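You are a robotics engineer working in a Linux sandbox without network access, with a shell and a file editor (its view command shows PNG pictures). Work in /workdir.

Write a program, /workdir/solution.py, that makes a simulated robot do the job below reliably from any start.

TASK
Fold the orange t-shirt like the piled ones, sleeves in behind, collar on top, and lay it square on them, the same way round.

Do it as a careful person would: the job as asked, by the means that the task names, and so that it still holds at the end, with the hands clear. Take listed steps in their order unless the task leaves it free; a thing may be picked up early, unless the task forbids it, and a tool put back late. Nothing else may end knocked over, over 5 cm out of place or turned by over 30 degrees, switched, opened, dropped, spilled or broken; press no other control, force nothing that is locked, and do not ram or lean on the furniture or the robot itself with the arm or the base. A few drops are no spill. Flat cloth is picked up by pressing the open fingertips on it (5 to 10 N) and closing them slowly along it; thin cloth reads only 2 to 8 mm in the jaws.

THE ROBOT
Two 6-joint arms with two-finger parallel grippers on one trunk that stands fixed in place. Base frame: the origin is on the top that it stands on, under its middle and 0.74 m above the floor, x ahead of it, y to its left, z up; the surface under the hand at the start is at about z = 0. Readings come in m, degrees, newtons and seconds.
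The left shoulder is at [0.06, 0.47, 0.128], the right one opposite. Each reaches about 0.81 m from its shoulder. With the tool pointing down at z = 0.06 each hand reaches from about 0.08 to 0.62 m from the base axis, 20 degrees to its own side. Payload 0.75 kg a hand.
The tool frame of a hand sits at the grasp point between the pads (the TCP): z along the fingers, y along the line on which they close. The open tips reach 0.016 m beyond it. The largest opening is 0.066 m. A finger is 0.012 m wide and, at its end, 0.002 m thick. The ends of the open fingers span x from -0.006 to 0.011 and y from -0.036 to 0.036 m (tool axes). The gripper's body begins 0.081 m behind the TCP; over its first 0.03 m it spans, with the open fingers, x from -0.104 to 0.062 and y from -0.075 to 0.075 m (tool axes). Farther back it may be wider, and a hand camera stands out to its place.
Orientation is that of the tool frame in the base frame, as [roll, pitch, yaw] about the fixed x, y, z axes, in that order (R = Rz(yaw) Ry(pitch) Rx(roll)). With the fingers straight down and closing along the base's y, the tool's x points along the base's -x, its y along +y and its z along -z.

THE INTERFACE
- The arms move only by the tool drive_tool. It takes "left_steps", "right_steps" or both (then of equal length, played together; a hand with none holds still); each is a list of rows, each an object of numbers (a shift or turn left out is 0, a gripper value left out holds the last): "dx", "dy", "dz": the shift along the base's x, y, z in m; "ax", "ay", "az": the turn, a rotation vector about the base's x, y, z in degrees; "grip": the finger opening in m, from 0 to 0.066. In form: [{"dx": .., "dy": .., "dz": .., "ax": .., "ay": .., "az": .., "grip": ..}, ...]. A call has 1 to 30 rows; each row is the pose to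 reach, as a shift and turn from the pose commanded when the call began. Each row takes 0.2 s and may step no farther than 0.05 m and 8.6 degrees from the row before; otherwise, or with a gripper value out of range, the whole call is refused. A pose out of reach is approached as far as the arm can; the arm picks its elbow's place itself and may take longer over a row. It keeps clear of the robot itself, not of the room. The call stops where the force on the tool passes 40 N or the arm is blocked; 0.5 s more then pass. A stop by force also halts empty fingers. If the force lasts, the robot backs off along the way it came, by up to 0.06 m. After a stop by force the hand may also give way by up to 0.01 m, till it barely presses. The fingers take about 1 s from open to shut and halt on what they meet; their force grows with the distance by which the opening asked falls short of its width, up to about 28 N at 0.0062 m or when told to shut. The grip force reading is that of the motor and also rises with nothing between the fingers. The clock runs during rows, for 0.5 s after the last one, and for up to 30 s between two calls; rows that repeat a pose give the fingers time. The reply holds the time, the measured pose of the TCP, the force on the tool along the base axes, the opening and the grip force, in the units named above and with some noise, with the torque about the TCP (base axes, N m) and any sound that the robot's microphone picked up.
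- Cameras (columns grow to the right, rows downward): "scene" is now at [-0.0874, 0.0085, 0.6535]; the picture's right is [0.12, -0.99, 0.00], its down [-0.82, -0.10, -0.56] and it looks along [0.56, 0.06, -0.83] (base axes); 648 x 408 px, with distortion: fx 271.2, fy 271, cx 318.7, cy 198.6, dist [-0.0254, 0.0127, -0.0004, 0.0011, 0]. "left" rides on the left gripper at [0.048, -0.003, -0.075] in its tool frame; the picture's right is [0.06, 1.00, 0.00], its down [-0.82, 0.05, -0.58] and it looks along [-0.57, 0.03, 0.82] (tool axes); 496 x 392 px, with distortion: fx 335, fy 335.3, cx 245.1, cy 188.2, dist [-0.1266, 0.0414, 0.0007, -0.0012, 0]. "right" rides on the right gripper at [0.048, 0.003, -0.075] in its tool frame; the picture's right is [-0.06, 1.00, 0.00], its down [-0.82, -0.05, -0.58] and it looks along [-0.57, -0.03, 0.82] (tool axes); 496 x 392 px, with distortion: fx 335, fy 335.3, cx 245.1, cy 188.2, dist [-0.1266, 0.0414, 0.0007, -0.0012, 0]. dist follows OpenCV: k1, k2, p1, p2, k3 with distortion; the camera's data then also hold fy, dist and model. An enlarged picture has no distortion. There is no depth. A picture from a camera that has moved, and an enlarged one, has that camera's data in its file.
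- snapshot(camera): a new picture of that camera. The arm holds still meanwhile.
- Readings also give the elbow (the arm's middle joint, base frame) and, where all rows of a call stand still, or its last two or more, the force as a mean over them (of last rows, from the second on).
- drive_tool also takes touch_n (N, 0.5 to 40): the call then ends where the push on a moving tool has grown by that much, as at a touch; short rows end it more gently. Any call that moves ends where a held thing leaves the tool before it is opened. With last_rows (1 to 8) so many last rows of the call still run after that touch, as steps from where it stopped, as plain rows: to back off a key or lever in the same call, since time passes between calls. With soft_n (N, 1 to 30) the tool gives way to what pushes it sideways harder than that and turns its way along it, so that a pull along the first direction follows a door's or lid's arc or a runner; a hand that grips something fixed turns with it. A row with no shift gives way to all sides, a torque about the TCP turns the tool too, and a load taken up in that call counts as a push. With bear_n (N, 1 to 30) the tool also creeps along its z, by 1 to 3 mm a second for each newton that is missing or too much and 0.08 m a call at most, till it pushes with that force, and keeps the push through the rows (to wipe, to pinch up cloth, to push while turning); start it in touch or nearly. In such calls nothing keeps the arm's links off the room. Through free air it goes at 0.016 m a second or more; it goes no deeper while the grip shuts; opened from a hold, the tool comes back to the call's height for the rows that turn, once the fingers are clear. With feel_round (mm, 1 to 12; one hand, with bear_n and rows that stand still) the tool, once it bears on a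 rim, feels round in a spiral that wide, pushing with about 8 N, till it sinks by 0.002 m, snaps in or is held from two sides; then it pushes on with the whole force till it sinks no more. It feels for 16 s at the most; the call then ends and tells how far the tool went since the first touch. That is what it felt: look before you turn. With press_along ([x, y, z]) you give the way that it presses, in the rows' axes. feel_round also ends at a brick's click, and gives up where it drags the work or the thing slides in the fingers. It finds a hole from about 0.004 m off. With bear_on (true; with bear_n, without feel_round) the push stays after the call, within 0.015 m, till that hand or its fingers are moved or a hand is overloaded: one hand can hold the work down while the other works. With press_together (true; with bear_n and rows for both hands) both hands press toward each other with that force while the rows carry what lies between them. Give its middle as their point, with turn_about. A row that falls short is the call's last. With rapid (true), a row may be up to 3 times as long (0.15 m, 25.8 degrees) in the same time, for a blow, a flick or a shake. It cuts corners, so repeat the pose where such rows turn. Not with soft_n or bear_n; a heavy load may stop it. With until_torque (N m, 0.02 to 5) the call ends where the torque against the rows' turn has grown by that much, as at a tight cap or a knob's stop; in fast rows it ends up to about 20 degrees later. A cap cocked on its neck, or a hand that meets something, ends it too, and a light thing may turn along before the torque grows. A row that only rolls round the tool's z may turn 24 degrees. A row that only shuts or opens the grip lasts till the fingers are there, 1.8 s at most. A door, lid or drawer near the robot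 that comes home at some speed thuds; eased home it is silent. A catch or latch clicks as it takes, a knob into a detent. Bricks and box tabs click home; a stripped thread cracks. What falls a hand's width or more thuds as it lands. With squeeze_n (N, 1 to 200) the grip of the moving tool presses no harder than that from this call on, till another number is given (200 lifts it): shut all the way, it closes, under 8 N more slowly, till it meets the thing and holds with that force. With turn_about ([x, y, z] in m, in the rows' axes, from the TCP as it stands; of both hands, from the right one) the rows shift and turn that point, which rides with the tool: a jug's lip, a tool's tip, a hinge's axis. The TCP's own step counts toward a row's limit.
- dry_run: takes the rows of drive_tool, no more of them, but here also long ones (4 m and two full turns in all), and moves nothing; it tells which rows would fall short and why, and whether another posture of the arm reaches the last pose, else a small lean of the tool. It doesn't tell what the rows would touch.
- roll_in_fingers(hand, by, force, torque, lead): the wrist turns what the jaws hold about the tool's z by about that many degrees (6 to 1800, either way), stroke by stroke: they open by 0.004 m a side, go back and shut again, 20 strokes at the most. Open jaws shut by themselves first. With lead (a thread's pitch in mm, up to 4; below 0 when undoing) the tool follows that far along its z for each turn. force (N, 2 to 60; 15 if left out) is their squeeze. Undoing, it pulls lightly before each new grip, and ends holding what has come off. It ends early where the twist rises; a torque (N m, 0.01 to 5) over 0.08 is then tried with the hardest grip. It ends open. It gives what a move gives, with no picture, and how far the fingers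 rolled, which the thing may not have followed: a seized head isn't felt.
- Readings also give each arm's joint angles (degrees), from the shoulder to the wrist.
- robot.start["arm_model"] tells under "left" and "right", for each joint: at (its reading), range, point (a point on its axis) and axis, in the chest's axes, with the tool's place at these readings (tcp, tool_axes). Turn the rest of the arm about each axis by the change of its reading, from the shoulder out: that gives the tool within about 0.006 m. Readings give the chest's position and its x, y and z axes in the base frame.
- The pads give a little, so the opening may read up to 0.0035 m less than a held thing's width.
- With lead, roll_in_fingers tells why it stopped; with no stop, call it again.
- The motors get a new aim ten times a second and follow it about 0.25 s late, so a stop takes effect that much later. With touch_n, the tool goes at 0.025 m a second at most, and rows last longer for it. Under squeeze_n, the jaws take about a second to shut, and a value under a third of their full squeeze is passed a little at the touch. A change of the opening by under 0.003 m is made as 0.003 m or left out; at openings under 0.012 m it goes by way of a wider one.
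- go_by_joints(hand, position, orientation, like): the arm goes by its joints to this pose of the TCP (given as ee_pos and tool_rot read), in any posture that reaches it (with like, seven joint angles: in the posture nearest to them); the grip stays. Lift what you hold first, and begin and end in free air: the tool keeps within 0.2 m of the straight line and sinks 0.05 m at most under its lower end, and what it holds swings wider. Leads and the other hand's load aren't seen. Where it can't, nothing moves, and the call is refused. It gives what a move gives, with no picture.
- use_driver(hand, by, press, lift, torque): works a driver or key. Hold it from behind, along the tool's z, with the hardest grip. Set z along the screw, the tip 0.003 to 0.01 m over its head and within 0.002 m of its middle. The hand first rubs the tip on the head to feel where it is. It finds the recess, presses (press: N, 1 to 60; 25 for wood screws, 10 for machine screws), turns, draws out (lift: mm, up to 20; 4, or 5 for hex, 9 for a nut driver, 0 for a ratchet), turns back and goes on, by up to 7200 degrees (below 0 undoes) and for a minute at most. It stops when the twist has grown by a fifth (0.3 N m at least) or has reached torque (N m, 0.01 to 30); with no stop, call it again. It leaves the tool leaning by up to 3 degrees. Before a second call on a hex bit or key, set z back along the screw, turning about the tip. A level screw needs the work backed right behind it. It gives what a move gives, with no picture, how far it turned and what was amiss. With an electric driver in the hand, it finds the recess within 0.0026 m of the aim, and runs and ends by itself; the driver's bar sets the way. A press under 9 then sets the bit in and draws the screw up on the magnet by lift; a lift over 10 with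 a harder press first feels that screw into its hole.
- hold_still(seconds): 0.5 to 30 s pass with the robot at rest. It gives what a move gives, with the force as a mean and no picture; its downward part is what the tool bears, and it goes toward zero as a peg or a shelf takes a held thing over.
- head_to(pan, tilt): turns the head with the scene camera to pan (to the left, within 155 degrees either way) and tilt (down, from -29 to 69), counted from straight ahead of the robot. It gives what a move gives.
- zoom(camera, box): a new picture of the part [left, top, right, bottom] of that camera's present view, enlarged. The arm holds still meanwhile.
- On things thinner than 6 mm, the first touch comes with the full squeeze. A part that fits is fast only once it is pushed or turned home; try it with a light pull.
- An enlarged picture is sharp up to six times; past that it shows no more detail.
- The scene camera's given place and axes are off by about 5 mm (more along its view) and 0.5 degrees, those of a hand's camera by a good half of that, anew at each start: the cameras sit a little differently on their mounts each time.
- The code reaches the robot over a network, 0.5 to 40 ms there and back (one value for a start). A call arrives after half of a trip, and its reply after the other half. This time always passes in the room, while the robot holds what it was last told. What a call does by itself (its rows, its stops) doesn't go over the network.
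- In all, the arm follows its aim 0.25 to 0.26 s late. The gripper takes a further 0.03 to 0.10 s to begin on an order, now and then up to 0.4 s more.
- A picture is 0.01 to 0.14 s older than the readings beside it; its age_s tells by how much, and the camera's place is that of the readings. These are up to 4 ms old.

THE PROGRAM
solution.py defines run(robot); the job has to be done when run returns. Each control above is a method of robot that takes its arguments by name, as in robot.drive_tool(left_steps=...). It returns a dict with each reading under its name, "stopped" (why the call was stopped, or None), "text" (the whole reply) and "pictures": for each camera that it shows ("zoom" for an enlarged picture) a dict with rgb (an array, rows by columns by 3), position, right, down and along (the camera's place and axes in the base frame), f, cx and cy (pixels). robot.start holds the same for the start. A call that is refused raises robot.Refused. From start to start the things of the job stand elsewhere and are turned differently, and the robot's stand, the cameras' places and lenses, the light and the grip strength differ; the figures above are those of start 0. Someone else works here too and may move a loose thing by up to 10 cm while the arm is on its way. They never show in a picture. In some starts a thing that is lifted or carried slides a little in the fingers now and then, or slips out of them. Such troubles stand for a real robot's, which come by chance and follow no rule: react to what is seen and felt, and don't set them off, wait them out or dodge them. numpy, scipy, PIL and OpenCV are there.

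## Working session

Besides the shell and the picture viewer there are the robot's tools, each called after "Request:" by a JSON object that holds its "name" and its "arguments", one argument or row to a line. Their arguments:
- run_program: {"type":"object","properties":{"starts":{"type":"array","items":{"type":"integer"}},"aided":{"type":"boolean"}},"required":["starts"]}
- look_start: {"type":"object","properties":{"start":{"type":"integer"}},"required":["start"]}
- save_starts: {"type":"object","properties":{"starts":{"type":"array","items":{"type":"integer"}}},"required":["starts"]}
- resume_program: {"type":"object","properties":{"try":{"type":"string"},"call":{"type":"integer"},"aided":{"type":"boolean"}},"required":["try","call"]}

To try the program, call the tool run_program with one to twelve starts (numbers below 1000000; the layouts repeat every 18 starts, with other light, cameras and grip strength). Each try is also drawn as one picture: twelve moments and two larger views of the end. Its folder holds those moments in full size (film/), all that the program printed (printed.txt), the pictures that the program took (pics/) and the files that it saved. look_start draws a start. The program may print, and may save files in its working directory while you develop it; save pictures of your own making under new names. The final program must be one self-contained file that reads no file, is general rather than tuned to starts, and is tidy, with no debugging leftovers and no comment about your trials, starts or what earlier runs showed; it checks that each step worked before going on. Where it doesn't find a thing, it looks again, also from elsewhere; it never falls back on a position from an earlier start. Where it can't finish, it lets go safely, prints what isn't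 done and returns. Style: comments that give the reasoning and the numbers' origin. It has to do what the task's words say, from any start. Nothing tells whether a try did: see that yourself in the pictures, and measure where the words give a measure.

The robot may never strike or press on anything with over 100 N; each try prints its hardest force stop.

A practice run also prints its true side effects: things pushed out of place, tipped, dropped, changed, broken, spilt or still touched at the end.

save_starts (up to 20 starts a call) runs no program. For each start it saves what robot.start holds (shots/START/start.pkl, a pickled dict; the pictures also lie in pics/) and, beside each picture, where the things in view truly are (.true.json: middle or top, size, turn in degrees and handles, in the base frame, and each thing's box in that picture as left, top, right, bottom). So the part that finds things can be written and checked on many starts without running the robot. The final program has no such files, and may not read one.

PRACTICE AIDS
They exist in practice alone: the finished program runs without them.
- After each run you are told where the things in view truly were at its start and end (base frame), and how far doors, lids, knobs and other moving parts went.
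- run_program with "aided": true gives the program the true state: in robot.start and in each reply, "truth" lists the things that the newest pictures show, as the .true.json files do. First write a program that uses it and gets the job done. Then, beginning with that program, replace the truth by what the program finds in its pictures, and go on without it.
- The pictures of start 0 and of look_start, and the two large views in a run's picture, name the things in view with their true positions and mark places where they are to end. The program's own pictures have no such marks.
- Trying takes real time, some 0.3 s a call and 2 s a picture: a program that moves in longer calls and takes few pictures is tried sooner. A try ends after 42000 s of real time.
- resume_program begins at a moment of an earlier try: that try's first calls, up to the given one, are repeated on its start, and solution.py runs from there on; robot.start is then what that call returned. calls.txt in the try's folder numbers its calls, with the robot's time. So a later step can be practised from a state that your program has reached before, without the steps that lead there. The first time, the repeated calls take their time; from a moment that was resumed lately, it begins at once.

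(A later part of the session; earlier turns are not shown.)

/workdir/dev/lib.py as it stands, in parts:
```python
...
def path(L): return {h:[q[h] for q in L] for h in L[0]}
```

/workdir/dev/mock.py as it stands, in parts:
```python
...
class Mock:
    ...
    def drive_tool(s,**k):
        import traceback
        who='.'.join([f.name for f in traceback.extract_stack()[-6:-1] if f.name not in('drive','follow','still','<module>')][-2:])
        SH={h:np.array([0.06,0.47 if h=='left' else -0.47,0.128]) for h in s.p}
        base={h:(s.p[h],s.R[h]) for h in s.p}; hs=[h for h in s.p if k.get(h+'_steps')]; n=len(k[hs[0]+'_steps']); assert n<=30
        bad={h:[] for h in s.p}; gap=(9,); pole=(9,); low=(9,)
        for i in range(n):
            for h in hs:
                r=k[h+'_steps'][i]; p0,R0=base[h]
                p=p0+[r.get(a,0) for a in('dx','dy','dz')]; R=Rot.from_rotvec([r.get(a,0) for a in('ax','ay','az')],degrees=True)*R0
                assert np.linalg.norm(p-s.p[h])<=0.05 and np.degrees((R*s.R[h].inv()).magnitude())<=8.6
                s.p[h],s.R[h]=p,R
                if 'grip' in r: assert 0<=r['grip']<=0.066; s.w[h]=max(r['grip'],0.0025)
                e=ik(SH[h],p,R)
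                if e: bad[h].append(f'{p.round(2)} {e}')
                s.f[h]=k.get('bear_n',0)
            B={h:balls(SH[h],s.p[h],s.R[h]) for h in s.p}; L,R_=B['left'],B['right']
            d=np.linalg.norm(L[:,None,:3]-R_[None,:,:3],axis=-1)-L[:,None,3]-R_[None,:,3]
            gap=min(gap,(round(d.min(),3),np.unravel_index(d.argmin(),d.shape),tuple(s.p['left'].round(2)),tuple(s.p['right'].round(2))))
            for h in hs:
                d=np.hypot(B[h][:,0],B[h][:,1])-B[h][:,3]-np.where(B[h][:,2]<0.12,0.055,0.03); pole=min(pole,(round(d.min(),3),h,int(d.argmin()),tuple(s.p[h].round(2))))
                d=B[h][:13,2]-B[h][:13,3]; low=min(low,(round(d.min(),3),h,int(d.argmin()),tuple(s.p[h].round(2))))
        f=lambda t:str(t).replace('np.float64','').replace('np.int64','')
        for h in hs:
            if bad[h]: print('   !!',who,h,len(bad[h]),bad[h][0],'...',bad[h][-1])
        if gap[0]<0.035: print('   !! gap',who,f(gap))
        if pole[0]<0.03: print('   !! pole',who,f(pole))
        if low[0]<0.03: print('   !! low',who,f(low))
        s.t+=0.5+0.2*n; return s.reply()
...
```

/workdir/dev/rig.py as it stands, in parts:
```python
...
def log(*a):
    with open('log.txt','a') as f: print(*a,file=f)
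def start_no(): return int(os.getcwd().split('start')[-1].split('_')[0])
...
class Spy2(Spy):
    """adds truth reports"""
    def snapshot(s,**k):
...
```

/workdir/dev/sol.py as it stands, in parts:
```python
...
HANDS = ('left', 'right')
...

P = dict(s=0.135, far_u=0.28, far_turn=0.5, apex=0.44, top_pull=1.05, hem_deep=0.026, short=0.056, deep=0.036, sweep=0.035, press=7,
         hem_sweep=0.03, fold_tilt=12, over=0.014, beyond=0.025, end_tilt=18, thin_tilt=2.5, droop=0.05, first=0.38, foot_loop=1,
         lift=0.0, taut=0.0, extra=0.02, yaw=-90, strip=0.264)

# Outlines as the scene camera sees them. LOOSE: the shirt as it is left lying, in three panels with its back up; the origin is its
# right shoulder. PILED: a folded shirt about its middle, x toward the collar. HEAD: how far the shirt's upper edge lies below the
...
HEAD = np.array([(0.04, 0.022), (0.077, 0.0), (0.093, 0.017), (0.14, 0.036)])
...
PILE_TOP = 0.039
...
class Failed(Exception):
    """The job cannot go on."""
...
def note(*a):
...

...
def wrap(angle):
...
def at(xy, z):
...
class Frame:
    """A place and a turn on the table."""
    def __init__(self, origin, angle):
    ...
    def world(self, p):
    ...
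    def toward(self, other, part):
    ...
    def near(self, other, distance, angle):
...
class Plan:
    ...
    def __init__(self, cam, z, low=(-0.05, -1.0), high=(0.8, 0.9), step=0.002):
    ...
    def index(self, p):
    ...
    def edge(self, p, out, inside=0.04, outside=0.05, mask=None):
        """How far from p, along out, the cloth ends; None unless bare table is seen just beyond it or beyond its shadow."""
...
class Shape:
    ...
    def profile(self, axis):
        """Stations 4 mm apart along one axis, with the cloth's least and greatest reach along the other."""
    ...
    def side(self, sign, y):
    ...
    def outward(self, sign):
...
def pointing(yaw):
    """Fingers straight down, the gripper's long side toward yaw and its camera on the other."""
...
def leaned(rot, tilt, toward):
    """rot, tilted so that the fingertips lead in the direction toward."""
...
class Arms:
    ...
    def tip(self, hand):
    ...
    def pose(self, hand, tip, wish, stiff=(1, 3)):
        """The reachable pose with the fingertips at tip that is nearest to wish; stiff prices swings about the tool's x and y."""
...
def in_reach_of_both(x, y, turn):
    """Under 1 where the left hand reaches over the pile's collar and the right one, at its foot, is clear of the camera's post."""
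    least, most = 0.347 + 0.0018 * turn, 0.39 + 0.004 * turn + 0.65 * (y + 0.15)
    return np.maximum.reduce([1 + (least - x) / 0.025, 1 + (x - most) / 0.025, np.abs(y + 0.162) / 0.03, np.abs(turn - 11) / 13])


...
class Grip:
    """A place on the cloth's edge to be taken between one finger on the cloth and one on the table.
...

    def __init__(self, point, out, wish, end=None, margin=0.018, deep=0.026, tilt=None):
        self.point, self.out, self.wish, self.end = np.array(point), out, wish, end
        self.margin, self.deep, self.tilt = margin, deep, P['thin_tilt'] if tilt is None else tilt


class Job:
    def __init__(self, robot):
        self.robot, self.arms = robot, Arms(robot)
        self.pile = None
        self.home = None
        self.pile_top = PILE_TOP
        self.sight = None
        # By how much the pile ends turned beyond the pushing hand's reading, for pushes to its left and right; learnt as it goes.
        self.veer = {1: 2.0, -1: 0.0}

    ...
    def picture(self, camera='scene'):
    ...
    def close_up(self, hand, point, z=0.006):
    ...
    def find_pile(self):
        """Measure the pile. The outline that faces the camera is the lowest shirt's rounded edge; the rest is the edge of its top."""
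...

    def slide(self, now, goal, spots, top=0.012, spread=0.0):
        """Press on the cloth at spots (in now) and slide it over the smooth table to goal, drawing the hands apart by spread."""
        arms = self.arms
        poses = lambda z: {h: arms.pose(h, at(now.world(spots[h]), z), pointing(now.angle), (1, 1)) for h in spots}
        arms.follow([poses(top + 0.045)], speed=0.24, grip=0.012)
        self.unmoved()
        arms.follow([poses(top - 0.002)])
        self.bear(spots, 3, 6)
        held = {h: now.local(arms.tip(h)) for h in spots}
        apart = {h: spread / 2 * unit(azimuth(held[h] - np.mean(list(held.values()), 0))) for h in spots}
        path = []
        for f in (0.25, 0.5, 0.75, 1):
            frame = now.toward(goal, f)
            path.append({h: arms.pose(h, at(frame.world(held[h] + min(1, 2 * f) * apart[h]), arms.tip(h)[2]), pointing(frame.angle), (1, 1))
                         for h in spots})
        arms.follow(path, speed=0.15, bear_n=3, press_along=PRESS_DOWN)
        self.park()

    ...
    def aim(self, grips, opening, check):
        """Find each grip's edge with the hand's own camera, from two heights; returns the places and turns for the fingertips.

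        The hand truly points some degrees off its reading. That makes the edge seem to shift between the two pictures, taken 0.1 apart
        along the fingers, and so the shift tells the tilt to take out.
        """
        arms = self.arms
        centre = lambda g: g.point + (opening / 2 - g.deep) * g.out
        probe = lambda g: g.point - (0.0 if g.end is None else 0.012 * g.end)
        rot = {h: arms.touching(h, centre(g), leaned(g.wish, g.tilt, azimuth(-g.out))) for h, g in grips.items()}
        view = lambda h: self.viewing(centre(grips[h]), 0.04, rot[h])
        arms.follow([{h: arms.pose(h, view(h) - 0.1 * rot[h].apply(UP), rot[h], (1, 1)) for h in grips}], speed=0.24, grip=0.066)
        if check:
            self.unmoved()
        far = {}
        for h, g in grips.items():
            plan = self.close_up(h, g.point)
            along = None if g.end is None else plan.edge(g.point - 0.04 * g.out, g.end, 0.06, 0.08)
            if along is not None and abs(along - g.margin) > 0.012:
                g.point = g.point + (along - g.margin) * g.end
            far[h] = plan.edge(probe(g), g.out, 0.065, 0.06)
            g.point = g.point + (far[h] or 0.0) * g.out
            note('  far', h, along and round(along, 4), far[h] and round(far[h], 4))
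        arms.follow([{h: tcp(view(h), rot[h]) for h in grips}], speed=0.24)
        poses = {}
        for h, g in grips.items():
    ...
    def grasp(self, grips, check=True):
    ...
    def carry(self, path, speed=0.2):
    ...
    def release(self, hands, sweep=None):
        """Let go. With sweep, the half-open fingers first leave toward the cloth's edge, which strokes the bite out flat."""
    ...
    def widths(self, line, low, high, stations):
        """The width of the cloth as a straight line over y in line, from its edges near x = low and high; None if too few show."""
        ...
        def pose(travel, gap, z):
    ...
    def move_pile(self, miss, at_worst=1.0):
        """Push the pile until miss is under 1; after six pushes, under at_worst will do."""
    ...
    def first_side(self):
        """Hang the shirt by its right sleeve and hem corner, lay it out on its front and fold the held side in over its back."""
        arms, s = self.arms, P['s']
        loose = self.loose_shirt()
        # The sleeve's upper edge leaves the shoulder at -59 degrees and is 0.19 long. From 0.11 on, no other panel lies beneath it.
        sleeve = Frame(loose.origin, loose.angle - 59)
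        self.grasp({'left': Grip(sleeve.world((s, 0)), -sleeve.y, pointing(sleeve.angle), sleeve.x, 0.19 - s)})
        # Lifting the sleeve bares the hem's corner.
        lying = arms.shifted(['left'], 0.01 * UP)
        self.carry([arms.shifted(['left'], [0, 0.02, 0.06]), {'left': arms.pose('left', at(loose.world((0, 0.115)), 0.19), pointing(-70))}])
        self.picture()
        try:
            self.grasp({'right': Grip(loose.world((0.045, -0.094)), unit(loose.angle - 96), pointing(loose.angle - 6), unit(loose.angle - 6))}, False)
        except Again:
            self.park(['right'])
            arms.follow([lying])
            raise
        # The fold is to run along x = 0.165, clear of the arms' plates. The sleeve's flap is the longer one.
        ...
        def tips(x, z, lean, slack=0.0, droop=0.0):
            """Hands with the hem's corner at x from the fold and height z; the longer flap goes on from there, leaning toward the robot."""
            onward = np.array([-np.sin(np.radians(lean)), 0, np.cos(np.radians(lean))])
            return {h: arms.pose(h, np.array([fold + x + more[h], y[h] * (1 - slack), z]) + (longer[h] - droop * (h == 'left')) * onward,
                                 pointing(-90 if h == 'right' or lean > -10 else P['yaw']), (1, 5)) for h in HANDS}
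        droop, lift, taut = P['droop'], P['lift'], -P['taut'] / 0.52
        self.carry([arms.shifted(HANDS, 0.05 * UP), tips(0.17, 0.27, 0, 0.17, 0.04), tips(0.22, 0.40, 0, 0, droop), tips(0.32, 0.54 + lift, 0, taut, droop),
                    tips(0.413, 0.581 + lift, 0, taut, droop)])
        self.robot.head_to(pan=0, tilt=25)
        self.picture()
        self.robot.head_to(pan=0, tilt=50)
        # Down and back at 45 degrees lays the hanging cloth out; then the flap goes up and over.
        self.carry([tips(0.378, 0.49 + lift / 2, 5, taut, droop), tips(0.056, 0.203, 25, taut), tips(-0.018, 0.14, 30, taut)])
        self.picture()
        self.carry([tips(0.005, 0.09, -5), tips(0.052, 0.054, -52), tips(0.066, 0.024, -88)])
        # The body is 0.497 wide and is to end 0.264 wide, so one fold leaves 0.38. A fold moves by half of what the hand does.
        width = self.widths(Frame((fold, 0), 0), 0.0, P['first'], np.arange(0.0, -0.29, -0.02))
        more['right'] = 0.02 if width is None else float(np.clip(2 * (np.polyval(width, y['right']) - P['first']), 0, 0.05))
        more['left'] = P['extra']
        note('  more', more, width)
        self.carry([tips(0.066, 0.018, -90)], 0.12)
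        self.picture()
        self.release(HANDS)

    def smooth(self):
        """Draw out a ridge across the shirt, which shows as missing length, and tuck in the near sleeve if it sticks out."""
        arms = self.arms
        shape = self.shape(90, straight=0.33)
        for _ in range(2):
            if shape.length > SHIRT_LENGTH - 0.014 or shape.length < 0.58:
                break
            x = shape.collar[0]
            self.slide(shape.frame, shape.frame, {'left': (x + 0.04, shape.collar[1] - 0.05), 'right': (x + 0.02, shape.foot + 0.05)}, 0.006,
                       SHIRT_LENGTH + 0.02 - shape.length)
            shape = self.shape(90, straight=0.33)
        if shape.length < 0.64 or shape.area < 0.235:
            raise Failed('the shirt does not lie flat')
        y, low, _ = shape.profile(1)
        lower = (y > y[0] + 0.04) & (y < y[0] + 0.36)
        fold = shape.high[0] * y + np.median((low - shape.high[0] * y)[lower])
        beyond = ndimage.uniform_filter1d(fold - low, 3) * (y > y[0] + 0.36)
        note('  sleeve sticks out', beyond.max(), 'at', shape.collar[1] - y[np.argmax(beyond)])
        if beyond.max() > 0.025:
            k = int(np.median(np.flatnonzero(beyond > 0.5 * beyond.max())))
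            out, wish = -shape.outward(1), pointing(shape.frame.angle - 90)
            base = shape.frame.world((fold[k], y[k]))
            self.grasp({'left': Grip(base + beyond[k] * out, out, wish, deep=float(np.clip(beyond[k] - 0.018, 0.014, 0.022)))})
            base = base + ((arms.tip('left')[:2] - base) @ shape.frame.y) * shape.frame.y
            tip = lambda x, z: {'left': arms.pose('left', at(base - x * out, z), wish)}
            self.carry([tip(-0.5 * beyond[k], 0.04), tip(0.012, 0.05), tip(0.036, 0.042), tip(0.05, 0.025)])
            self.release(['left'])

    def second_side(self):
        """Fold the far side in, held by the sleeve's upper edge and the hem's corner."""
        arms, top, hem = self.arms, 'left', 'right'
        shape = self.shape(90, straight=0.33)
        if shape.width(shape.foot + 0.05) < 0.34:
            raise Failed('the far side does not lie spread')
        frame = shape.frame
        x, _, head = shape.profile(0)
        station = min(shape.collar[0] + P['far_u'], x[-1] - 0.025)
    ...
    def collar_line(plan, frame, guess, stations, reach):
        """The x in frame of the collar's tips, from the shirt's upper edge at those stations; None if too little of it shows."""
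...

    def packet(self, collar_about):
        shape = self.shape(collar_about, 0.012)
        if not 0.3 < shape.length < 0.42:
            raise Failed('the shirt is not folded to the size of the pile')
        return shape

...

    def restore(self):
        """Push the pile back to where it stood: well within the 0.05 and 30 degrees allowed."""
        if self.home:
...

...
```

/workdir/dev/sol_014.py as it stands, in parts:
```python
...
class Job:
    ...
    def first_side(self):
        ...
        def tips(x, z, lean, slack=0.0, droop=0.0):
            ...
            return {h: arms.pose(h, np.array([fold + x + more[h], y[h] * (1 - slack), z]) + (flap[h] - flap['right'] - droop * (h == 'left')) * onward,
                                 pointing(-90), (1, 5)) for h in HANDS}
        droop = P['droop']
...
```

```bash
cd /workdir && python - <<'E'
import re
s=open('dev/sol.py').read()
def rep(a,b,cnt=1):
    global s
    assert s.count(a)>=1,a
    assert cnt!=1 or s.count(a)==1,(a,s.count(a))
    s=s.replace(a,b)
i=s.index("P = dict("); j=s.index("# Outlines as the scene")
s=s[:i]+'''P = dict(s=0.166, bite=0.02, far_u=0.28, far_turn=0.5, apex=0.44, top_pull=1.05, hem_deep=0.026, short=0.056, deep=0.04, sweep=0.04, press=7,
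         hem_sweep=0.03, fold_tilt=12, hands_at=0.128, beyond=0.02, end_tilt=18, thin_tilt=2.5, droop=0.08, first=0.386,
         lift=0.015, taut=0.0, extra=0.035, strip=0.276, stretch=0.0, margin=0.032)

'''+s[j:]
rep('''    least, most = 0.347 + 0.0018 * turn, 0.39 + 0.004 * turn + 0.65 * (y + 0.15)
    return np.maximum.reduce([1 + (least - x) / 0.025, 1 + (x - most) / 0.025, np.abs(y + 0.162) / 0.03, np.abs(turn - 11) / 13])''',
'''    least, most = 0.343 + 0.0008 * turn, 0.38 + 0.003 * turn + 0.8 * (y + 0.15)
    return np.maximum.reduce([1 + (least - x) / 0.025, 1 + (x - most) / 0.025, np.abs(y + 0.155) / 0.03, np.abs(turn - 11) / 13])''')
rep('''"""Under 1 where the left hand reaches over the pile's collar and the right one, at its foot, is clear of the camera's post."""''',
    '''"""Under 1 where the left hand reaches the pile's collar, and the hands over its foot are clear of the camera's post."""''')
rep('''    def __init__(self, point, out, wish, end=None, margin=0.018, deep=0.026, tilt=None):
        self.point, self.out, self.wish, self.end = np.array(point), out, wish, end
        self.margin, self.deep, self.tilt = margin, deep, P['thin_tilt'] if tilt is None else tilt''',
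'''    def __init__(self, point, out, wish, end=None, margin=0.018, deep=0.026, tilt=None, inset=0.04):
        self.point, self.out, self.wish, self.end = np.array(point), out, wish, end
        self.margin, self.deep, self.tilt, self.inset = margin, deep, P['thin_tilt'] if tilt is None else tilt, inset''')
rep("probe = lambda g: g.point - (0.0 if g.end is None else 0.012 * g.end)","probe = lambda g: g.point - (0.0 if g.end is None else max(0.0, 0.03 - g.margin) * g.end)")
rep("plan.edge(g.point - 0.04 * g.out, g.end, 0.06, 0.08)","plan.edge(g.point - g.inset * g.out, g.end, 0.06, 0.08)")
rep('''        self.sight = None
        # By''','''        self.sight = None
        self.collar_about = 95
        # By''')
rep("def slide(self, now, goal, spots, top=0.012, spread=0.0):","def slide(self, now, goal, spots, top=0.012, spread=0.0, yaw=0.0):")
rep("pointing(now.angle), (1, 1)) for h in spots}","pointing(now.angle + yaw), (1, 1)) for h in spots}")
rep('''        for f in (0.25, 0.5, 0.75, 1):
            frame = now.toward(goal, f)
            path.append({h: arms.pose(h, at(frame.world(held[h] + min(1, 2 * f) * apart[h]), arms.tip(h)[2]), pointing(frame.angle), (1, 1))
                         for h in spots})''','''        for f in np.linspace(0, 1, 5 + int(abs(wrap(goal.angle - now.angle)) / 30))[1:]:
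            frame = now.toward(goal, f)
            path.append({h: arms.pose(h, at(frame.world(held[h] + min(1, 2 * f) * apart[h]), arms.tip(h)[2]), pointing(frame.angle + yaw), (1, 1))
                         for h in spots})''')
# first side
rep('''        # The sleeve's upper edge leaves the shoulder at -59 degrees and is 0.19 long. From 0.11 on, no other panel lies beneath it.''',
    '''        # The sleeve's upper edge leaves the shoulder at -59 degrees and is 0.19 long. The sleeve's lower part is doubled under it,
        # so only a shallow bite near the cuff, where the sleeve is 0.04 wide, is sure to miss that part.''')
rep("sleeve.x, 0.19 - s)})","sleeve.x, 0.19 - s, P['bite'], inset=0.02)})")
rep("at(loose.world((0, 0.115)), 0.19)","at(loose.world((0, 0.125)), 0.23)")
rep("pointing(-90 if h == 'right' or lean > -10 else P['yaw'])","pointing(-90)")
rep("tips(-0.018, 0.14, 30, taut)])","tips(-0.02, 0.135, 28, taut)])")
rep("self.carry([tips(0.005, 0.09, -5), tips(0.052, 0.054, -52), tips(0.066, 0.024, -88)])","self.carry([tips(-0.032, 0.088, -5), tips(0.014, 0.054, -52), tips(0.028, 0.024, -88)])")
rep("self.widths(Frame((fold, 0), 0), 0.0, P['first']","self.widths(Frame((fold - 0.035, 0), 0), 0.0, P['first']")
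rep("self.carry([tips(0.066, 0.018, -90)], 0.12)","self.carry([tips(0.028, 0.018, -90)], 0.12)")
# smooth
i=s.index("        y, low, _ = shape.profile(1)\n        lower"); j=s.index("    def second_side")
s=s[:i]+"\n"+s[j:]
rep('''which shows as missing length, and tuck in the near sleeve if it sticks out."""
        arms = self.arms
''','''which shows as missing length."""
''')
i=s.index("    def packet(self"); j=s.index("    def restore(self)")
s=s[:i]+'''    def packet(self):
        shape = self.shape(self.collar_about, 0.012)
        if not 0.3 < shape.length < 0.42:
            raise Failed('the shirt is not folded to the size of the pile')
        return shape

    def aside(self):
        """Slide the packet to the left, to leave the middle to the pile, and turn its collar toward the robot."""
        goal = Frame((0.41, 0.24), 97)
        for distance, angle in ((0.02, 5), (0.035, 9), (0.05, 12)):
            frame = self.packet().frame
            if frame.near(goal, distance, angle):
                return
            self.slide(frame, goal, {'left': (0.1, 0.085), 'right': (-0.1, 0.055)}, 0.018, yaw=-80)
            self.collar_about = goal.angle + 90

    def fetch(self):
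        self.move_pile(in_reach_of_both, 1.5)

    def place(self):
        """Lift the packet by its shoulders and hem together and lay it over onto the pile, fold first, which turns its front up.

        Held so, the fingers keep the side folds shut at one end and the fold across keeps them shut at the other.
        """
        arms = self.arms
        self.find_pile()
        pile = self.top_shirt
        shape = self.packet()
        frame, deep = shape.frame, P['deep']
        sign = {'left': 1, 'right': -1}
        # The grippers' long sides face each other, so the hands lean apart.
        wish = lambda h, angle, apart: leaned(pointing(angle + 90 + sign[h] * 90), apart, angle + 90 + sign[h] * 90)
        grips = {}
        for h in HANDS:
            # Well inside the packet's side, but beside the collar.
            wide = sign[h] * (shape.side(sign[h], shape.collar[1] - 0.07) - shape.collar[0])
            margin = float(np.clip(wide - 0.1, 0.022, P['margin']))
            point = frame.world(shape.collar + (sign[h] * (wide - margin), -np.interp(wide - margin, *HEAD.T)))
            grips[h] = Grip(point, frame.y, wish(h, frame.angle, 8 if h == 'left' else 20), shape.outward(sign[h]), margin, deep, P['fold_tilt'])
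        self.grasp(grips)
        start = Frame((arms.tip('left') + arms.tip('right')) / 2, frame.angle)
        span = np.linalg.norm(arms.tip('left') - arms.tip('right')) + P['stretch']
        hang = shape.length - deep + 0.005

        def tips(where, y, z, tilt=0.0, apart=25):
            rot = lambda h: leaned(wish(h, where.angle, apart if h == 'left' else 15), tilt, where.angle + 90)
            return {h: arms.pose(h, at(where.world((sign[h] * span / 2, y)), z), rot(h), (2, 1)) for h in HANDS}
        high = hang + PILE_TOP + 0.035
        self.carry([tips(start, -0.01, 0.06, -12, 8), tips(start, -0.05, 0.22, -6, 12), tips(start, -0.07, high)])
        for h in HANDS:
            self.picture(h)
        # The arm hides too much of the pile now for a fine measure, but not for seeing that it has been moved.
        before = self.pile
        if not self.find_pile().near(before, 0.02, 6):
            note('  PILE MOVED')
            pile = self.top_shirt
        end = Frame(pile.world((P['hands_at'], 0)), pile.angle + 90)
        # The fold is set down a little too far out, so that the last of the laying draws the shirt taut.
        first, last = Frame(start.world((0, -0.07)), start.angle), Frame(end.world((0, hang + P['beyond'])), end.angle)
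        self.carry([tips(first.toward(last, f), 0, high, f * 24) for f in (0.25, 0.5, 0.75, 1)], 0.15)
        self.picture()
        over = lambda x, z, tilt=P['end_tilt']: tips(end, x, PILE_TOP + z, tilt)
        self.pile_top = 0.06
        self.carry([over(hang + P['beyond'] - 0.01, hang + 0.005, 24), over(0.83 * hang, 0.9 * hang), over(0.52 * hang, 0.63 * hang),
                    over(0.2 * hang, 0.31 * hang), over(0.035, 0.06)], 0.12)
        # From here the hands' own cameras see the pile's shoulders, free of the errors of the arms' readings.
        seen = [self.collar_line(self.close_up(h, pile.world((0.15, sign[h] * 0.11)), 0.027), pile, 0.172, sign[h] * np.arange(0.1, 0.131, 0.005), 0.03)
                for h in HANDS]
        beyond = float(np.clip(np.mean([c for c in seen if c is not None] or [0.172]) - 0.172, -0.015, 0.015))
        note('  beyond', seen, beyond)
        self.carry([over(-beyond, 0.02)], 0.1)
        self.top_shirt = pile
        self.picture()
        for h in HANDS:
            self.picture(h)
        self.release(HANDS, at(P['sweep'] * pile.x, 0.006))

'''+s[j:]
open('dev/sol.py','w').write(s)
m=open('dev/mock.py').read()
if 'own base' not in m:
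    m=m.replace("                d=B[h][:13,2]-B[h][:13,3]","                d=np.linalg.norm(B[h][:16,:3]-np.c_[np.tile(SH[h][:2],(16,1)),np.clip(B[h][:16,2],0,0.2)],axis=1)-B[h][:16,3]-0.06; own=min(own,(round(d.min(),3),h,int(d.argmin()),tuple(s.p[h].round(2))))\n                d=B[h][:13,2]-B[h][:13,3]")
    m=m.replace("low=(9,)\n","low=(9,); own=(9,)\n").replace("        if low[0]<0.03","        if own[0]<0.03: print('   !! own base',who,f(own))\n        if low[0]<0.03")
    open('dev/mock.py','w').write(m)
t=open('dev/t2.py').read()
t=re.sub(r"for v,pile in \[.*\]:","for v,pile in [(dict(),Frame((0.47,-0.68),-19)),(dict(),Frame((0.39,-0.645),19)),(dict(),Frame((0.44,-0.41),0)),(dict(),Frame((0.345,-0.6),-19)),(dict(),Frame((0.497,-0.54),-3))]:",t)
open('dev/t2.py','w').write(t)
E
python dev/t2.py 2>&1 | grep -E '!!|^t|Error|Failed|shove|^--|===|Trace|line|beyond' | cut -c1-190; python dev/t3.py 1 | cut -c1-200
```

```text
===== {}
-- second
-- halve
  collar line 0.197 []
  collar line 0.197 []
  collar line 0.197 []
-- aside
-- fetch
  shove right 0.27 2.4 to Frame([ 0.488 -0.434], 18.3)
  shove right 0.28500000000000003 -0.2 to Frame([ 0.401 -0.157], 15.2)
-- place
   !! own base grasp.aim ((0.026), 'left', 8, ((0.21), (0.37), (0.15)))
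  collar line 0.172 [-0.     0.001 -0.001  0.   ]
  collar line 0.172 [-0.003 -0.001  0.001  0.003  0.004  0.006]
  beyond [np.float64(0.17224999999999996), np.float64(0.17399999999999996)] 0.0011249999999999871
-- restore
  shove right -0.3 0.0 to Frame([ 0.478 -0.446], 15.4)
  shove right -0.25499999999999995 2.0 to Frame([ 0.479 -0.694], -13.4)
t 230.70000000000013
===== {}
-- second
-- halve
  collar line 0.197 []
  collar line 0.197 []
  collar line 0.197 []
-- aside
-- fetch
  shove right 0.21 -2.4 to Frame([ 0.383 -0.46 ], -9.9)
  shove right 0.30000000000000004 1.2 to Frame([ 0.378 -0.159], 10.7)
-- place
   !! own base grasp.aim ((0.026), 'left', 8, ((0.21), (0.37), (0.15)))
  collar line 0.172 [-0.     0.002 -0.001]
  collar line 0.172 [-0.003 -0.001 -0.     0.002  0.003  0.005  0.005]
  beyond [np.float64(0.17199999999999996), np.float64(0.17399999999999996)] 0.0009999999999999731
-- restore
  shove right -0.23999999999999994 1.0 to Frame([ 0.391 -0.397], -3.1)
  shove right -0.26999999999999996 -1.0 to Frame([ 0.411 -0.663], 12.5)
t 231.1000000000001
===== {}
  shove right -0.13499999999999984 0.0 to Frame([ 0.454 -0.555], 0.3)
-- second
-- halve
  collar line 0.197 []
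  collar line 0.197 []
  collar line 0.197 []
-- aside
-- fetch
  shove right 0.21 0.8 to Frame([ 0.431 -0.342], 9.9)
  shove right 0.18 0.4 to Frame([ 0.39  -0.163], 14.1)
-- place
   !! own base grasp.aim ((0.026), 'left', 8, ((0.21), (0.37), (0.15)))
  collar line 0.172 [-0.     0.001 -0.001  0.001]
  collar line 0.172 [-0.003 -0.002 -0.     0.002  0.003  0.004  0.006]
  beyond [np.float64(0.17249999999999996), np.float64(0.17399999999999996)] 0.0012499999999999734
-- restore
  shove right -0.26999999999999996 0.4 to Frame([ 0.439 -0.426], 8.0)
t 230.10000000000014
===== {}
-- second
-- halve
  collar line 0.197 []
  collar line 0.197 []
  collar line 0.197 []
-- aside
-- fetch
  shove right 0.225 1.4 to Frame([ 0.395 -0.395], -0.8)
  shove right 0.24 0.6 to Frame([ 0.377 -0.152], 7.5)
-- place
   !! own base grasp.aim ((0.026), 'left', 8, ((0.21), (0.37), (0.15)))
  collar line 0.172 [-0.     0.001 -0.001]
  collar line 0.172 [-0.003 -0.002 -0.     0.001  0.003  0.005  0.006]
  beyond [np.float64(0.17199999999999996), np.float64(0.17299999999999996)] 0.0004999999999999727
-- restore
  shove right -0.23999999999999994 0.6 to Frame([ 0.389 -0.391], -0.7)
  shove right -0.22499999999999992 1.0 to Frame([ 0.359 -0.611], -13.4)
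t 230.3000000000001
===== {}
-- second
-- halve
  collar line 0.197 []
  collar line 0.197 []
  collar line 0.197 []
-- aside
-- fetch
  shove right 0.225 2.0 to Frame([ 0.475 -0.335], 22.8)
  shove right 0.19499999999999998 -0.6 to Frame([ 0.405 -0.149], 16.1)
-- place
   !! own base grasp.aim ((0.026), 'left', 8, ((0.21), (0.37), (0.15)))
  collar line 0.172 [ 0.001  0.002 -0.     0.   ]
  collar line 0.172 [-0.001 -0.     0.002  0.004  0.005]
  beyond [np.float64(0.17274999999999996), np.float64(0.17399999999999996)] 0.0013749999999999596
-- restore
  shove right -0.16499999999999987 -0.4 to Frame([ 0.454 -0.305], 20.0)
  shove right -0.25499999999999995 1.2 to Frame([ 0.5   -0.551], 2.7)
t 228.9000000000001
0 (0.384, -0.595, -9) 0.23/0.8 0.21/0.4 [0.376, -0.155, 7.175] | back -0.13/0.6 -0.30/0.6 [0.007, 0.008, 2.699]
1 (0.39, -0.645, 19) 0.27/-2.4!21 0.23/2.4 -0.12/-0.2 0.12/1.0 [0.417, -0.141, 15.994] | back -0.13/2.4 -0.18/1.0 -0.25/-2.2 0.06/0.0 [0.006, 0.004, -0.027]
2 (0.435, -0.572, 2) 0.23/0.4 0.18/0.0 [0.376, -0.166, 8.446] | back -0.13/0.0 -0.28/-0.2 [-0.005, -0.012, 8.201]
3 (0.464, -0.651, 10) 0.24/0.0 0.26/-0.2 [0.362, -0.165, 9.599] | back -0.13/-0.2 -0.18/-0.2 -0.16/0.0 [0.003, 0.014, 3.408]
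4 (0.497, -0.543, -3) 0.17/2.0 0.24/-0.2 [0.413, -0.15, 12.739] | back -0.13/-0.2 -0.28/0.6 [-0.02, -0.001, 5.645]
5 (0.368, -0.56, 5) 0.15/-1.2!14 0.26/1.0 [0.382, -0.161, 7.225] | back -0.13/1.2 -0.25/0.2 [0.021, -0.004, -4.439]
6 (0.439, -0.558, 3) 0.19/0.4 0.21/0.6 [0.396, -0.159, 10.948] | back -0.13/0.4 -0.27/0.2 [-0.002, -0.002, 0.592]
7 (0.452, -0.632, 20) 0.23/-1.0 0.26/0.0 [0.369, -0.157, 7.006] | back -0.13/-0.2 -0.16/-0.4 -0.18/0.0 [0.016, 0.006, -4.988]
8 (0.392, -0.572, 8) 0.24/-0.6 0.18/0.8 [0.384, -0.156, 2.977] | back -0.13/0.2 -0.28/0.0 [0.017, 0.008, -8.968]
9 (0.401, -0.557, 10) 0.23/-0.6 0.18/0.6 [0.367, -0.155, 5.326] | back -0.13/0.0 -0.27/0.0 -0.15/-0.4 0.15/0.4 [0.013, -0.003, 3.347]
10 (0.447, -0.593, -5) 0.23/1.0 0.23/0.4 [0.403, -0.15, 12.718] | back -0.13/0.6 -0.30/0.2 [-0.006, 0.006, 5.413]
13 (0.371, -0.637, 6) 0.19/-1.8!21 0.29/1.4 -0.03/-0.4 0.04/1.0 [0.388, -0.155, 13.802] | back -0.13/2.0 -0.21/0.6 -0.15/-1.0 [0.007, -0.001, -5.97]
17 (0.343, -0.626, -19) 0.19/0.2 0.30/2.4 [0.412, -0.147, 19.228] | back -0.13/2.2 -0.22/2.4 -0.13/-0.2 [-0.007, 0.01, -8.173]
20 (0.35, -0.6, 20) 0.27/-2.4!41 0.18/2.4 [0.377, -0.161, 5.607] | back -0.13/0.6 -0.19/0.6 -0.12/-0.8 -0.03/1.0 0.03/0.2 -0.13/-2.2 0.12/1.4 [0.009, -0.025, 9.908]
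21 (0.5, -0.62, -20) 0.30/2.4 0.19/0.2 [0.434, -0.147, 22.347] | back -0.13/1.0 -0.19/0.8 -0.16/2.4 [-0.018, -0.005, 0.278]
22 (0.368, -0.402, 5) 0.24/-0.2 [0.365, -0.162, -1.085] | back -0.13/-0.6 -0.10/-1.4 [0.013, 0.01, 4.954]
```

```bash
cd /workdir && cp dev/sol.py dev/sol_016.py && cat > solution.py <<'E'
import sys; sys.path.insert(0,'/workdir/dev')
import rig, sol_016 as sol, traceback, numpy as np
V={12:dict(),
   15:dict(stretch=0.01),
   2:dict(deep=0.034,short=0.05),
   13:dict(deep=0.046,sweep=0.046,hands_at=0.123),
   6:dict(taut=0.01,stretch=0.01,deep=0.034,short=0.05),
   11:dict(bite=0.016),
   3:dict(bite=0.024,deep=0.046,sweep=0.046,hands_at=0.123,stretch=0.01),
   5:dict(taut=-0.01,margin=0.026),
   7:dict(taut=0.01,fold_tilt=8),
   9:dict(s=0.172,end_tilt=28,stretch=0.005),
   14:dict(droop=0.05,lift=0.0,short=0.05,stretch=0.005),
   16:dict(s=0.16,margin=0.038,stretch=0.005)}
def run(robot):
    n=rig.start_no(); sol.note=rig.log; sol.P.update(V.get(n%18,{})); rig.log(V.get(n%18,{}))
    spy=rig.Spy2(robot)
    try: sol.run(spy)
    except Exception: rig.log(traceback.format_exc())
    spy.snapshot(camera='scene')
E
cp solution.py dev/wrap_016.py
```

```text
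(no output)
```

Request:
{"name": "run_program", "arguments": {
  "starts": [29,30,31,32,33,34,38,39,41,42,43,45],
  "aided": true
}}

```text
start 29: the program ran to its end; ended at 340 s after 257 calls; force stops 1, the hardest at 55 N; side effects: none; picture: runs/016_start29/film.png
truly, at the start (base frame, m): work t-shirt middle [0.371, -0.027, 0.007], its own corners (two of the hem, then the upper outer ends) [[0.53, 0.14, 0.002], [0.336, -0.319, 0.002], [0.348, -0.372, 0.008], [0.558, 0.309, 0.018]], the middle of its top edge [0.325, 0.009, 0.01], 46% lying open
truly, at the end (base frame, m): work t-shirt middle [0.435, -0.613, 0.055], its own corners (two of the hem, then the upper outer ends) [[0.632, -0.682, 0.05], [0.52, -0.816, 0.06], [0.302, -0.564, 0.001], [0.451, -0.548, 0.058]], the middle of its top edge [0.554, -0.611, 0.081], 26% lying open; folded work t-shirt middle [0.482, -0.672, 0.029], turned -108.0 degrees; folded work t-shirt middle [0.496, -0.666, 0.009], turned -108.0 degrees

start 30: the program ran to its end; ended at 271 s after 218 calls; force stops 0; side effects: work pile was pushed out of place; picture: runs/016_start30/film.png
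truly, at the start (base frame, m): work t-shirt middle [0.364, 0.026, 0.007], its own corners (two of the hem, then the upper outer ends) [[0.54, 0.175, 0.002], [0.299, -0.26, 0.002], [0.304, -0.314, 0.008], [0.586, 0.341, 0.018]], the middle of its top edge [0.322, 0.067, 0.01], 46% lying open
truly, at the end (base frame, m): work t-shirt middle [0.298, -0.161, 0.061], its own corners (two of the hem, then the upper outer ends) [[0.472, -0.051, 0.061], [0.213, -0.059, 0.086], [0.275, -0.196, 0.098], [0.181, -0.238, 0.001]], the middle of its top edge [0.468, -0.233, 0.062], 26% lying open

start 31: the program ran to its end; ended at 328 s after 287 calls; force stops 1, the hardest at 44 N; side effects: work pile was pushed out of place; picture: runs/016_start31/film.png
truly, at the start (base frame, m): work t-shirt middle [0.364, -0.03, 0.007], its own corners (two of the hem, then the upper outer ends) [[0.559, 0.093, 0.002], [0.259, -0.304, 0.002], [0.257, -0.358, 0.008], [0.627, 0.25, 0.018]], the middle of its top edge [0.328, 0.017, 0.01], 46% lying open
truly, at the end (base frame, m): work t-shirt middle [0.318, -0.026, 0.039], its own corners (two of the hem, then the upper outer ends) [[0.422, 0.006, 0.049], [0.443, -0.222, 0.052], [0.296, 0.05, 0.017], [0.365, 0.111, 0.01]], the middle of its top edge [0.247, 0.162, 0.002], 34% lying open

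start 32: the program ran to its end; ended at 306 s after 240 calls; force stops 0; side effects: none; picture: runs/016_start32/film.png
truly, at the start (base frame, m): work t-shirt middle [0.371, -0.044, 0.007], its own corners (two of the hem, then the upper outer ends) [[0.493, 0.151, 0.002], [0.396, -0.337, 0.002], [0.418, -0.386, 0.008], [0.486, 0.323, 0.018]], the middle of its top edge [0.318, -0.018, 0.01], 45% lying open
truly, at the end (base frame, m): work t-shirt middle [0.356, -0.672, 0.055], its own corners (two of the hem, then the upper outer ends) [[0.537, -0.704, 0.05], [0.48, -0.796, 0.055], [0.395, -0.674, 0.047], [0.321, -0.508, 0.022]], the middle of its top edge [0.508, -0.672, 0.049], 28% lying open; folded work t-shirt middle [0.365, -0.679, 0.029], turned -106.0 degrees; folded work t-shirt middle [0.378, -0.676, 0.009], turned -106.0 degrees

start 33: the program ran to its end; ended at 89 s after 73 calls; force stops 0; side effects: none; picture: runs/016_start33/film.png
truly, at the start (base frame, m): work t-shirt middle [0.378, -0.024, 0.007], its own corners (two of the hem, then the upper outer ends) [[0.462, 0.191, 0.002], [0.457, -0.307, 0.002], [0.488, -0.352, 0.008], [0.423, 0.358, 0.018]], the middle of its top edge [0.321, -0.008, 0.01], 46% lying open
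truly, at the end (base frame, m): work t-shirt middle [0.331, 0.017, 0.006], its own corners (two of the hem, then the upper outer ends) [[0.511, -0.348, 0.002], [0.236, -0.33, 0.012], [0.346, 0.158, 0.019], [0.615, 0.197, 0.001]], the middle of its top edge [0.266, 0.244, 0.002], 68% lying open; folded work t-shirt middle [0.391, -0.625, 0.029], turned -106.0 degrees; folded work t-shirt middle [0.403, -0.629, 0.009], turned -109.0 degrees

start 34: the program ran to its end; ended at 297 s after 237 calls; force stops 0; side effects: none; picture: runs/016_start34/film.png
truly, at the start (base frame, m): work t-shirt middle [0.365, -0.022, 0.007], its own corners (two of the hem, then the upper outer ends) [[0.563, 0.096, 0.002], [0.255, -0.294, 0.002], [0.252, -0.348, 0.008], [0.635, 0.252, 0.018]], the middle of its top edge [0.331, 0.025, 0.01], 46% lying open
truly, at the end (base frame, m): work t-shirt middle [0.324, -0.648, 0.059], its own corners (two of the hem, then the upper outer ends) [[0.315, -0.755, 0.002], [0.461, -0.738, 0.054], [0.334, -0.635, 0.049], [0.251, -0.456, 0.033]], the middle of its top edge [0.506, -0.647, 0.041], 27% lying open; folded work t-shirt middle [0.374, -0.632, 0.029], turned -103.0 degrees; folded work t-shirt middle [0.389, -0.627, 0.009], turned -105.0 degrees

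start 38: the program ran to its end; ended at 281 s after 233 calls; force stops 1, the hardest at 43 N; side effects: work pile was pushed out of place; picture: runs/016_start38/film.png
truly, at the start (base frame, m): work t-shirt middle [0.353, 0.044, 0.007], its own corners (two of the hem, then the upper outer ends) [[0.444, 0.255, 0.002], [0.422, -0.241, 0.002], [0.451, -0.287, 0.008], [0.412, 0.424, 0.018]], the middle of its top edge [0.297, 0.062, 0.01], 46% lying open
truly, at the end (base frame, m): work t-shirt middle [0.322, -0.039, 0.038], its own corners (two of the hem, then the upper outer ends) [[0.428, -0.006, 0.058], [0.445, -0.188, 0.044], [0.291, 0.026, 0.031], [0.355, 0.085, 0.009]], the middle of its top edge [0.269, 0.152, 0.002], 36% lying open

start 39: the program ran to its end; ended at 304 s after 234 calls; force stops 1, the hardest at 49 N; side effects: none; picture: runs/016_start39/film.png
truly, at the start (base frame, m): work t-shirt middle [0.417, -0.065, 0.007], its own corners (two of the hem, then the upper outer ends) [[0.574, 0.104, 0.002], [0.386, -0.357, 0.002], [0.398, -0.41, 0.008], [0.599, 0.273, 0.018]], the middle of its top edge [0.37, -0.029, 0.01], 46% lying open
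truly, at the end (base frame, m): work t-shirt middle [0.404, -0.703, 0.051], its own corners (two of the hem, then the upper outer ends) [[0.491, -0.559, 0.06], [0.594, -0.703, 0.051], [0.382, -0.653, 0.06], [0.281, -0.737, 0.003]], the middle of its top edge [0.509, -0.777, 0.057], 31% lying open; folded work t-shirt middle [0.465, -0.627, 0.029], turned -79.0 degrees; folded work t-shirt middle [0.477, -0.628, 0.009], turned -78.0 degrees

start 41: the program ran to its end; ended at 439 s after 364 calls; force stops 1, the hardest at 42 N; side effects: work pile was pushed out of place; picture: runs/016_start41/film.png
truly, at the start (base frame, m): work t-shirt middle [0.447, 0.18, 0.007], its own corners (two of the hem, then the upper outer ends) [[0.569, 0.375, 0.002], [0.472, -0.112, 0.002], [0.494, -0.162, 0.008], [0.562, 0.547, 0.018]], the middle of its top edge [0.395, 0.206, 0.01], 46% lying open; folded work t-shirt middle [0.366, -0.402, 0.029], turned -85.0 degrees; folded work t-shirt middle [0.383, -0.403, 0.009], turned -87.0 degrees
truly, at the end (base frame, m): work t-shirt middle [0.423, -0.187, 0.052], its own corners (two of the hem, then the upper outer ends) [[0.59, -0.215, 0.067], [0.532, -0.324, 0.06], [0.196, -0.115, 0.002], [0.534, -0.133, 0.048]], the middle of its top edge [0.55, -0.105, 0.05], 29% lying open

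start 42: the program ran to its end; ended at 293 s after 236 calls; force stops 1, the hardest at 57 N; side effects: none; picture: runs/016_start42/film.png
truly, at the start (base frame, m): work t-shirt middle [0.389, 0.047, 0.007], its own corners (two of the hem, then the upper outer ends) [[0.567, 0.191, 0.002], [0.317, -0.238, 0.002], [0.321, -0.292, 0.008], [0.618, 0.356, 0.018]], the middle of its top edge [0.348, 0.089, 0.01], 46% lying open
truly, at the end (base frame, m): work t-shirt middle [0.437, -0.603, 0.054], its own corners (two of the hem, then the upper outer ends) [[0.568, -0.392, 0.022], [0.628, -0.632, 0.05], [0.506, -0.553, 0.045], [0.303, -0.568, 0.003]], the middle of its top edge [0.51, -0.713, 0.065], 30% lying open; folded work t-shirt middle [0.484, -0.56, 0.029], turned -81.0 degrees; folded work t-shirt middle [0.496, -0.55, 0.009], turned -82.0 degrees

start 43: the program ran to its end; ended at 287 s after 228 calls; force stops 0; side effects: none; picture: runs/016_start43/film.png
truly, at the start (base frame, m): work t-shirt middle [0.364, -0.008, 0.007], its own corners (two of the hem, then the upper outer ends) [[0.552, 0.125, 0.002], [0.273, -0.287, 0.002], [0.274, -0.341, 0.008], [0.612, 0.286, 0.018]], the middle of its top edge [0.326, 0.037, 0.01], 46% lying open
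truly, at the end (base frame, m): work t-shirt middle [0.385, -0.647, 0.062], its own corners (two of the hem, then the upper outer ends) [[0.605, -0.574, 0.048], [0.342, -0.522, 0.042], [0.316, -0.666, 0.098], [0.285, -0.697, 0.006]], the middle of its top edge [0.537, -0.726, 0.044], 24% lying open; folded work t-shirt middle [0.46, -0.624, 0.029], turned -79.0 degrees; folded work t-shirt middle [0.472, -0.615, 0.009], turned -79.0 degrees

start 45: the program ran to its end; ended at 365 s after 326 calls; force stops 1, the hardest at 42 N; side effects: work pile was pushed out of place; picture: runs/016_start45/film.png
truly, at the start (base frame, m): work t-shirt middle [0.416, 0.057, 0.007], its own corners (two of the hem, then the upper outer ends) [[0.519, 0.263, 0.002], [0.469, -0.231, 0.002], [0.495, -0.279, 0.008], [0.497, 0.433, 0.018]], the middle of its top edge [0.362, 0.079, 0.01], 46% lying open; folded work t-shirt middle [0.395, -0.56, 0.029], turned -80.0 degrees
truly, at the end (base frame, m): work t-shirt middle [0.308, -0.231, 0.047], its own corners (two of the hem, then the upper outer ends) [[0.422, -0.02, 0.042], [0.484, -0.253, 0.054], [0.346, -0.161, 0.048], [0.163, -0.197, 0.003]], the middle of its top edge [0.392, -0.334, 0.058], 35% lying open
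```

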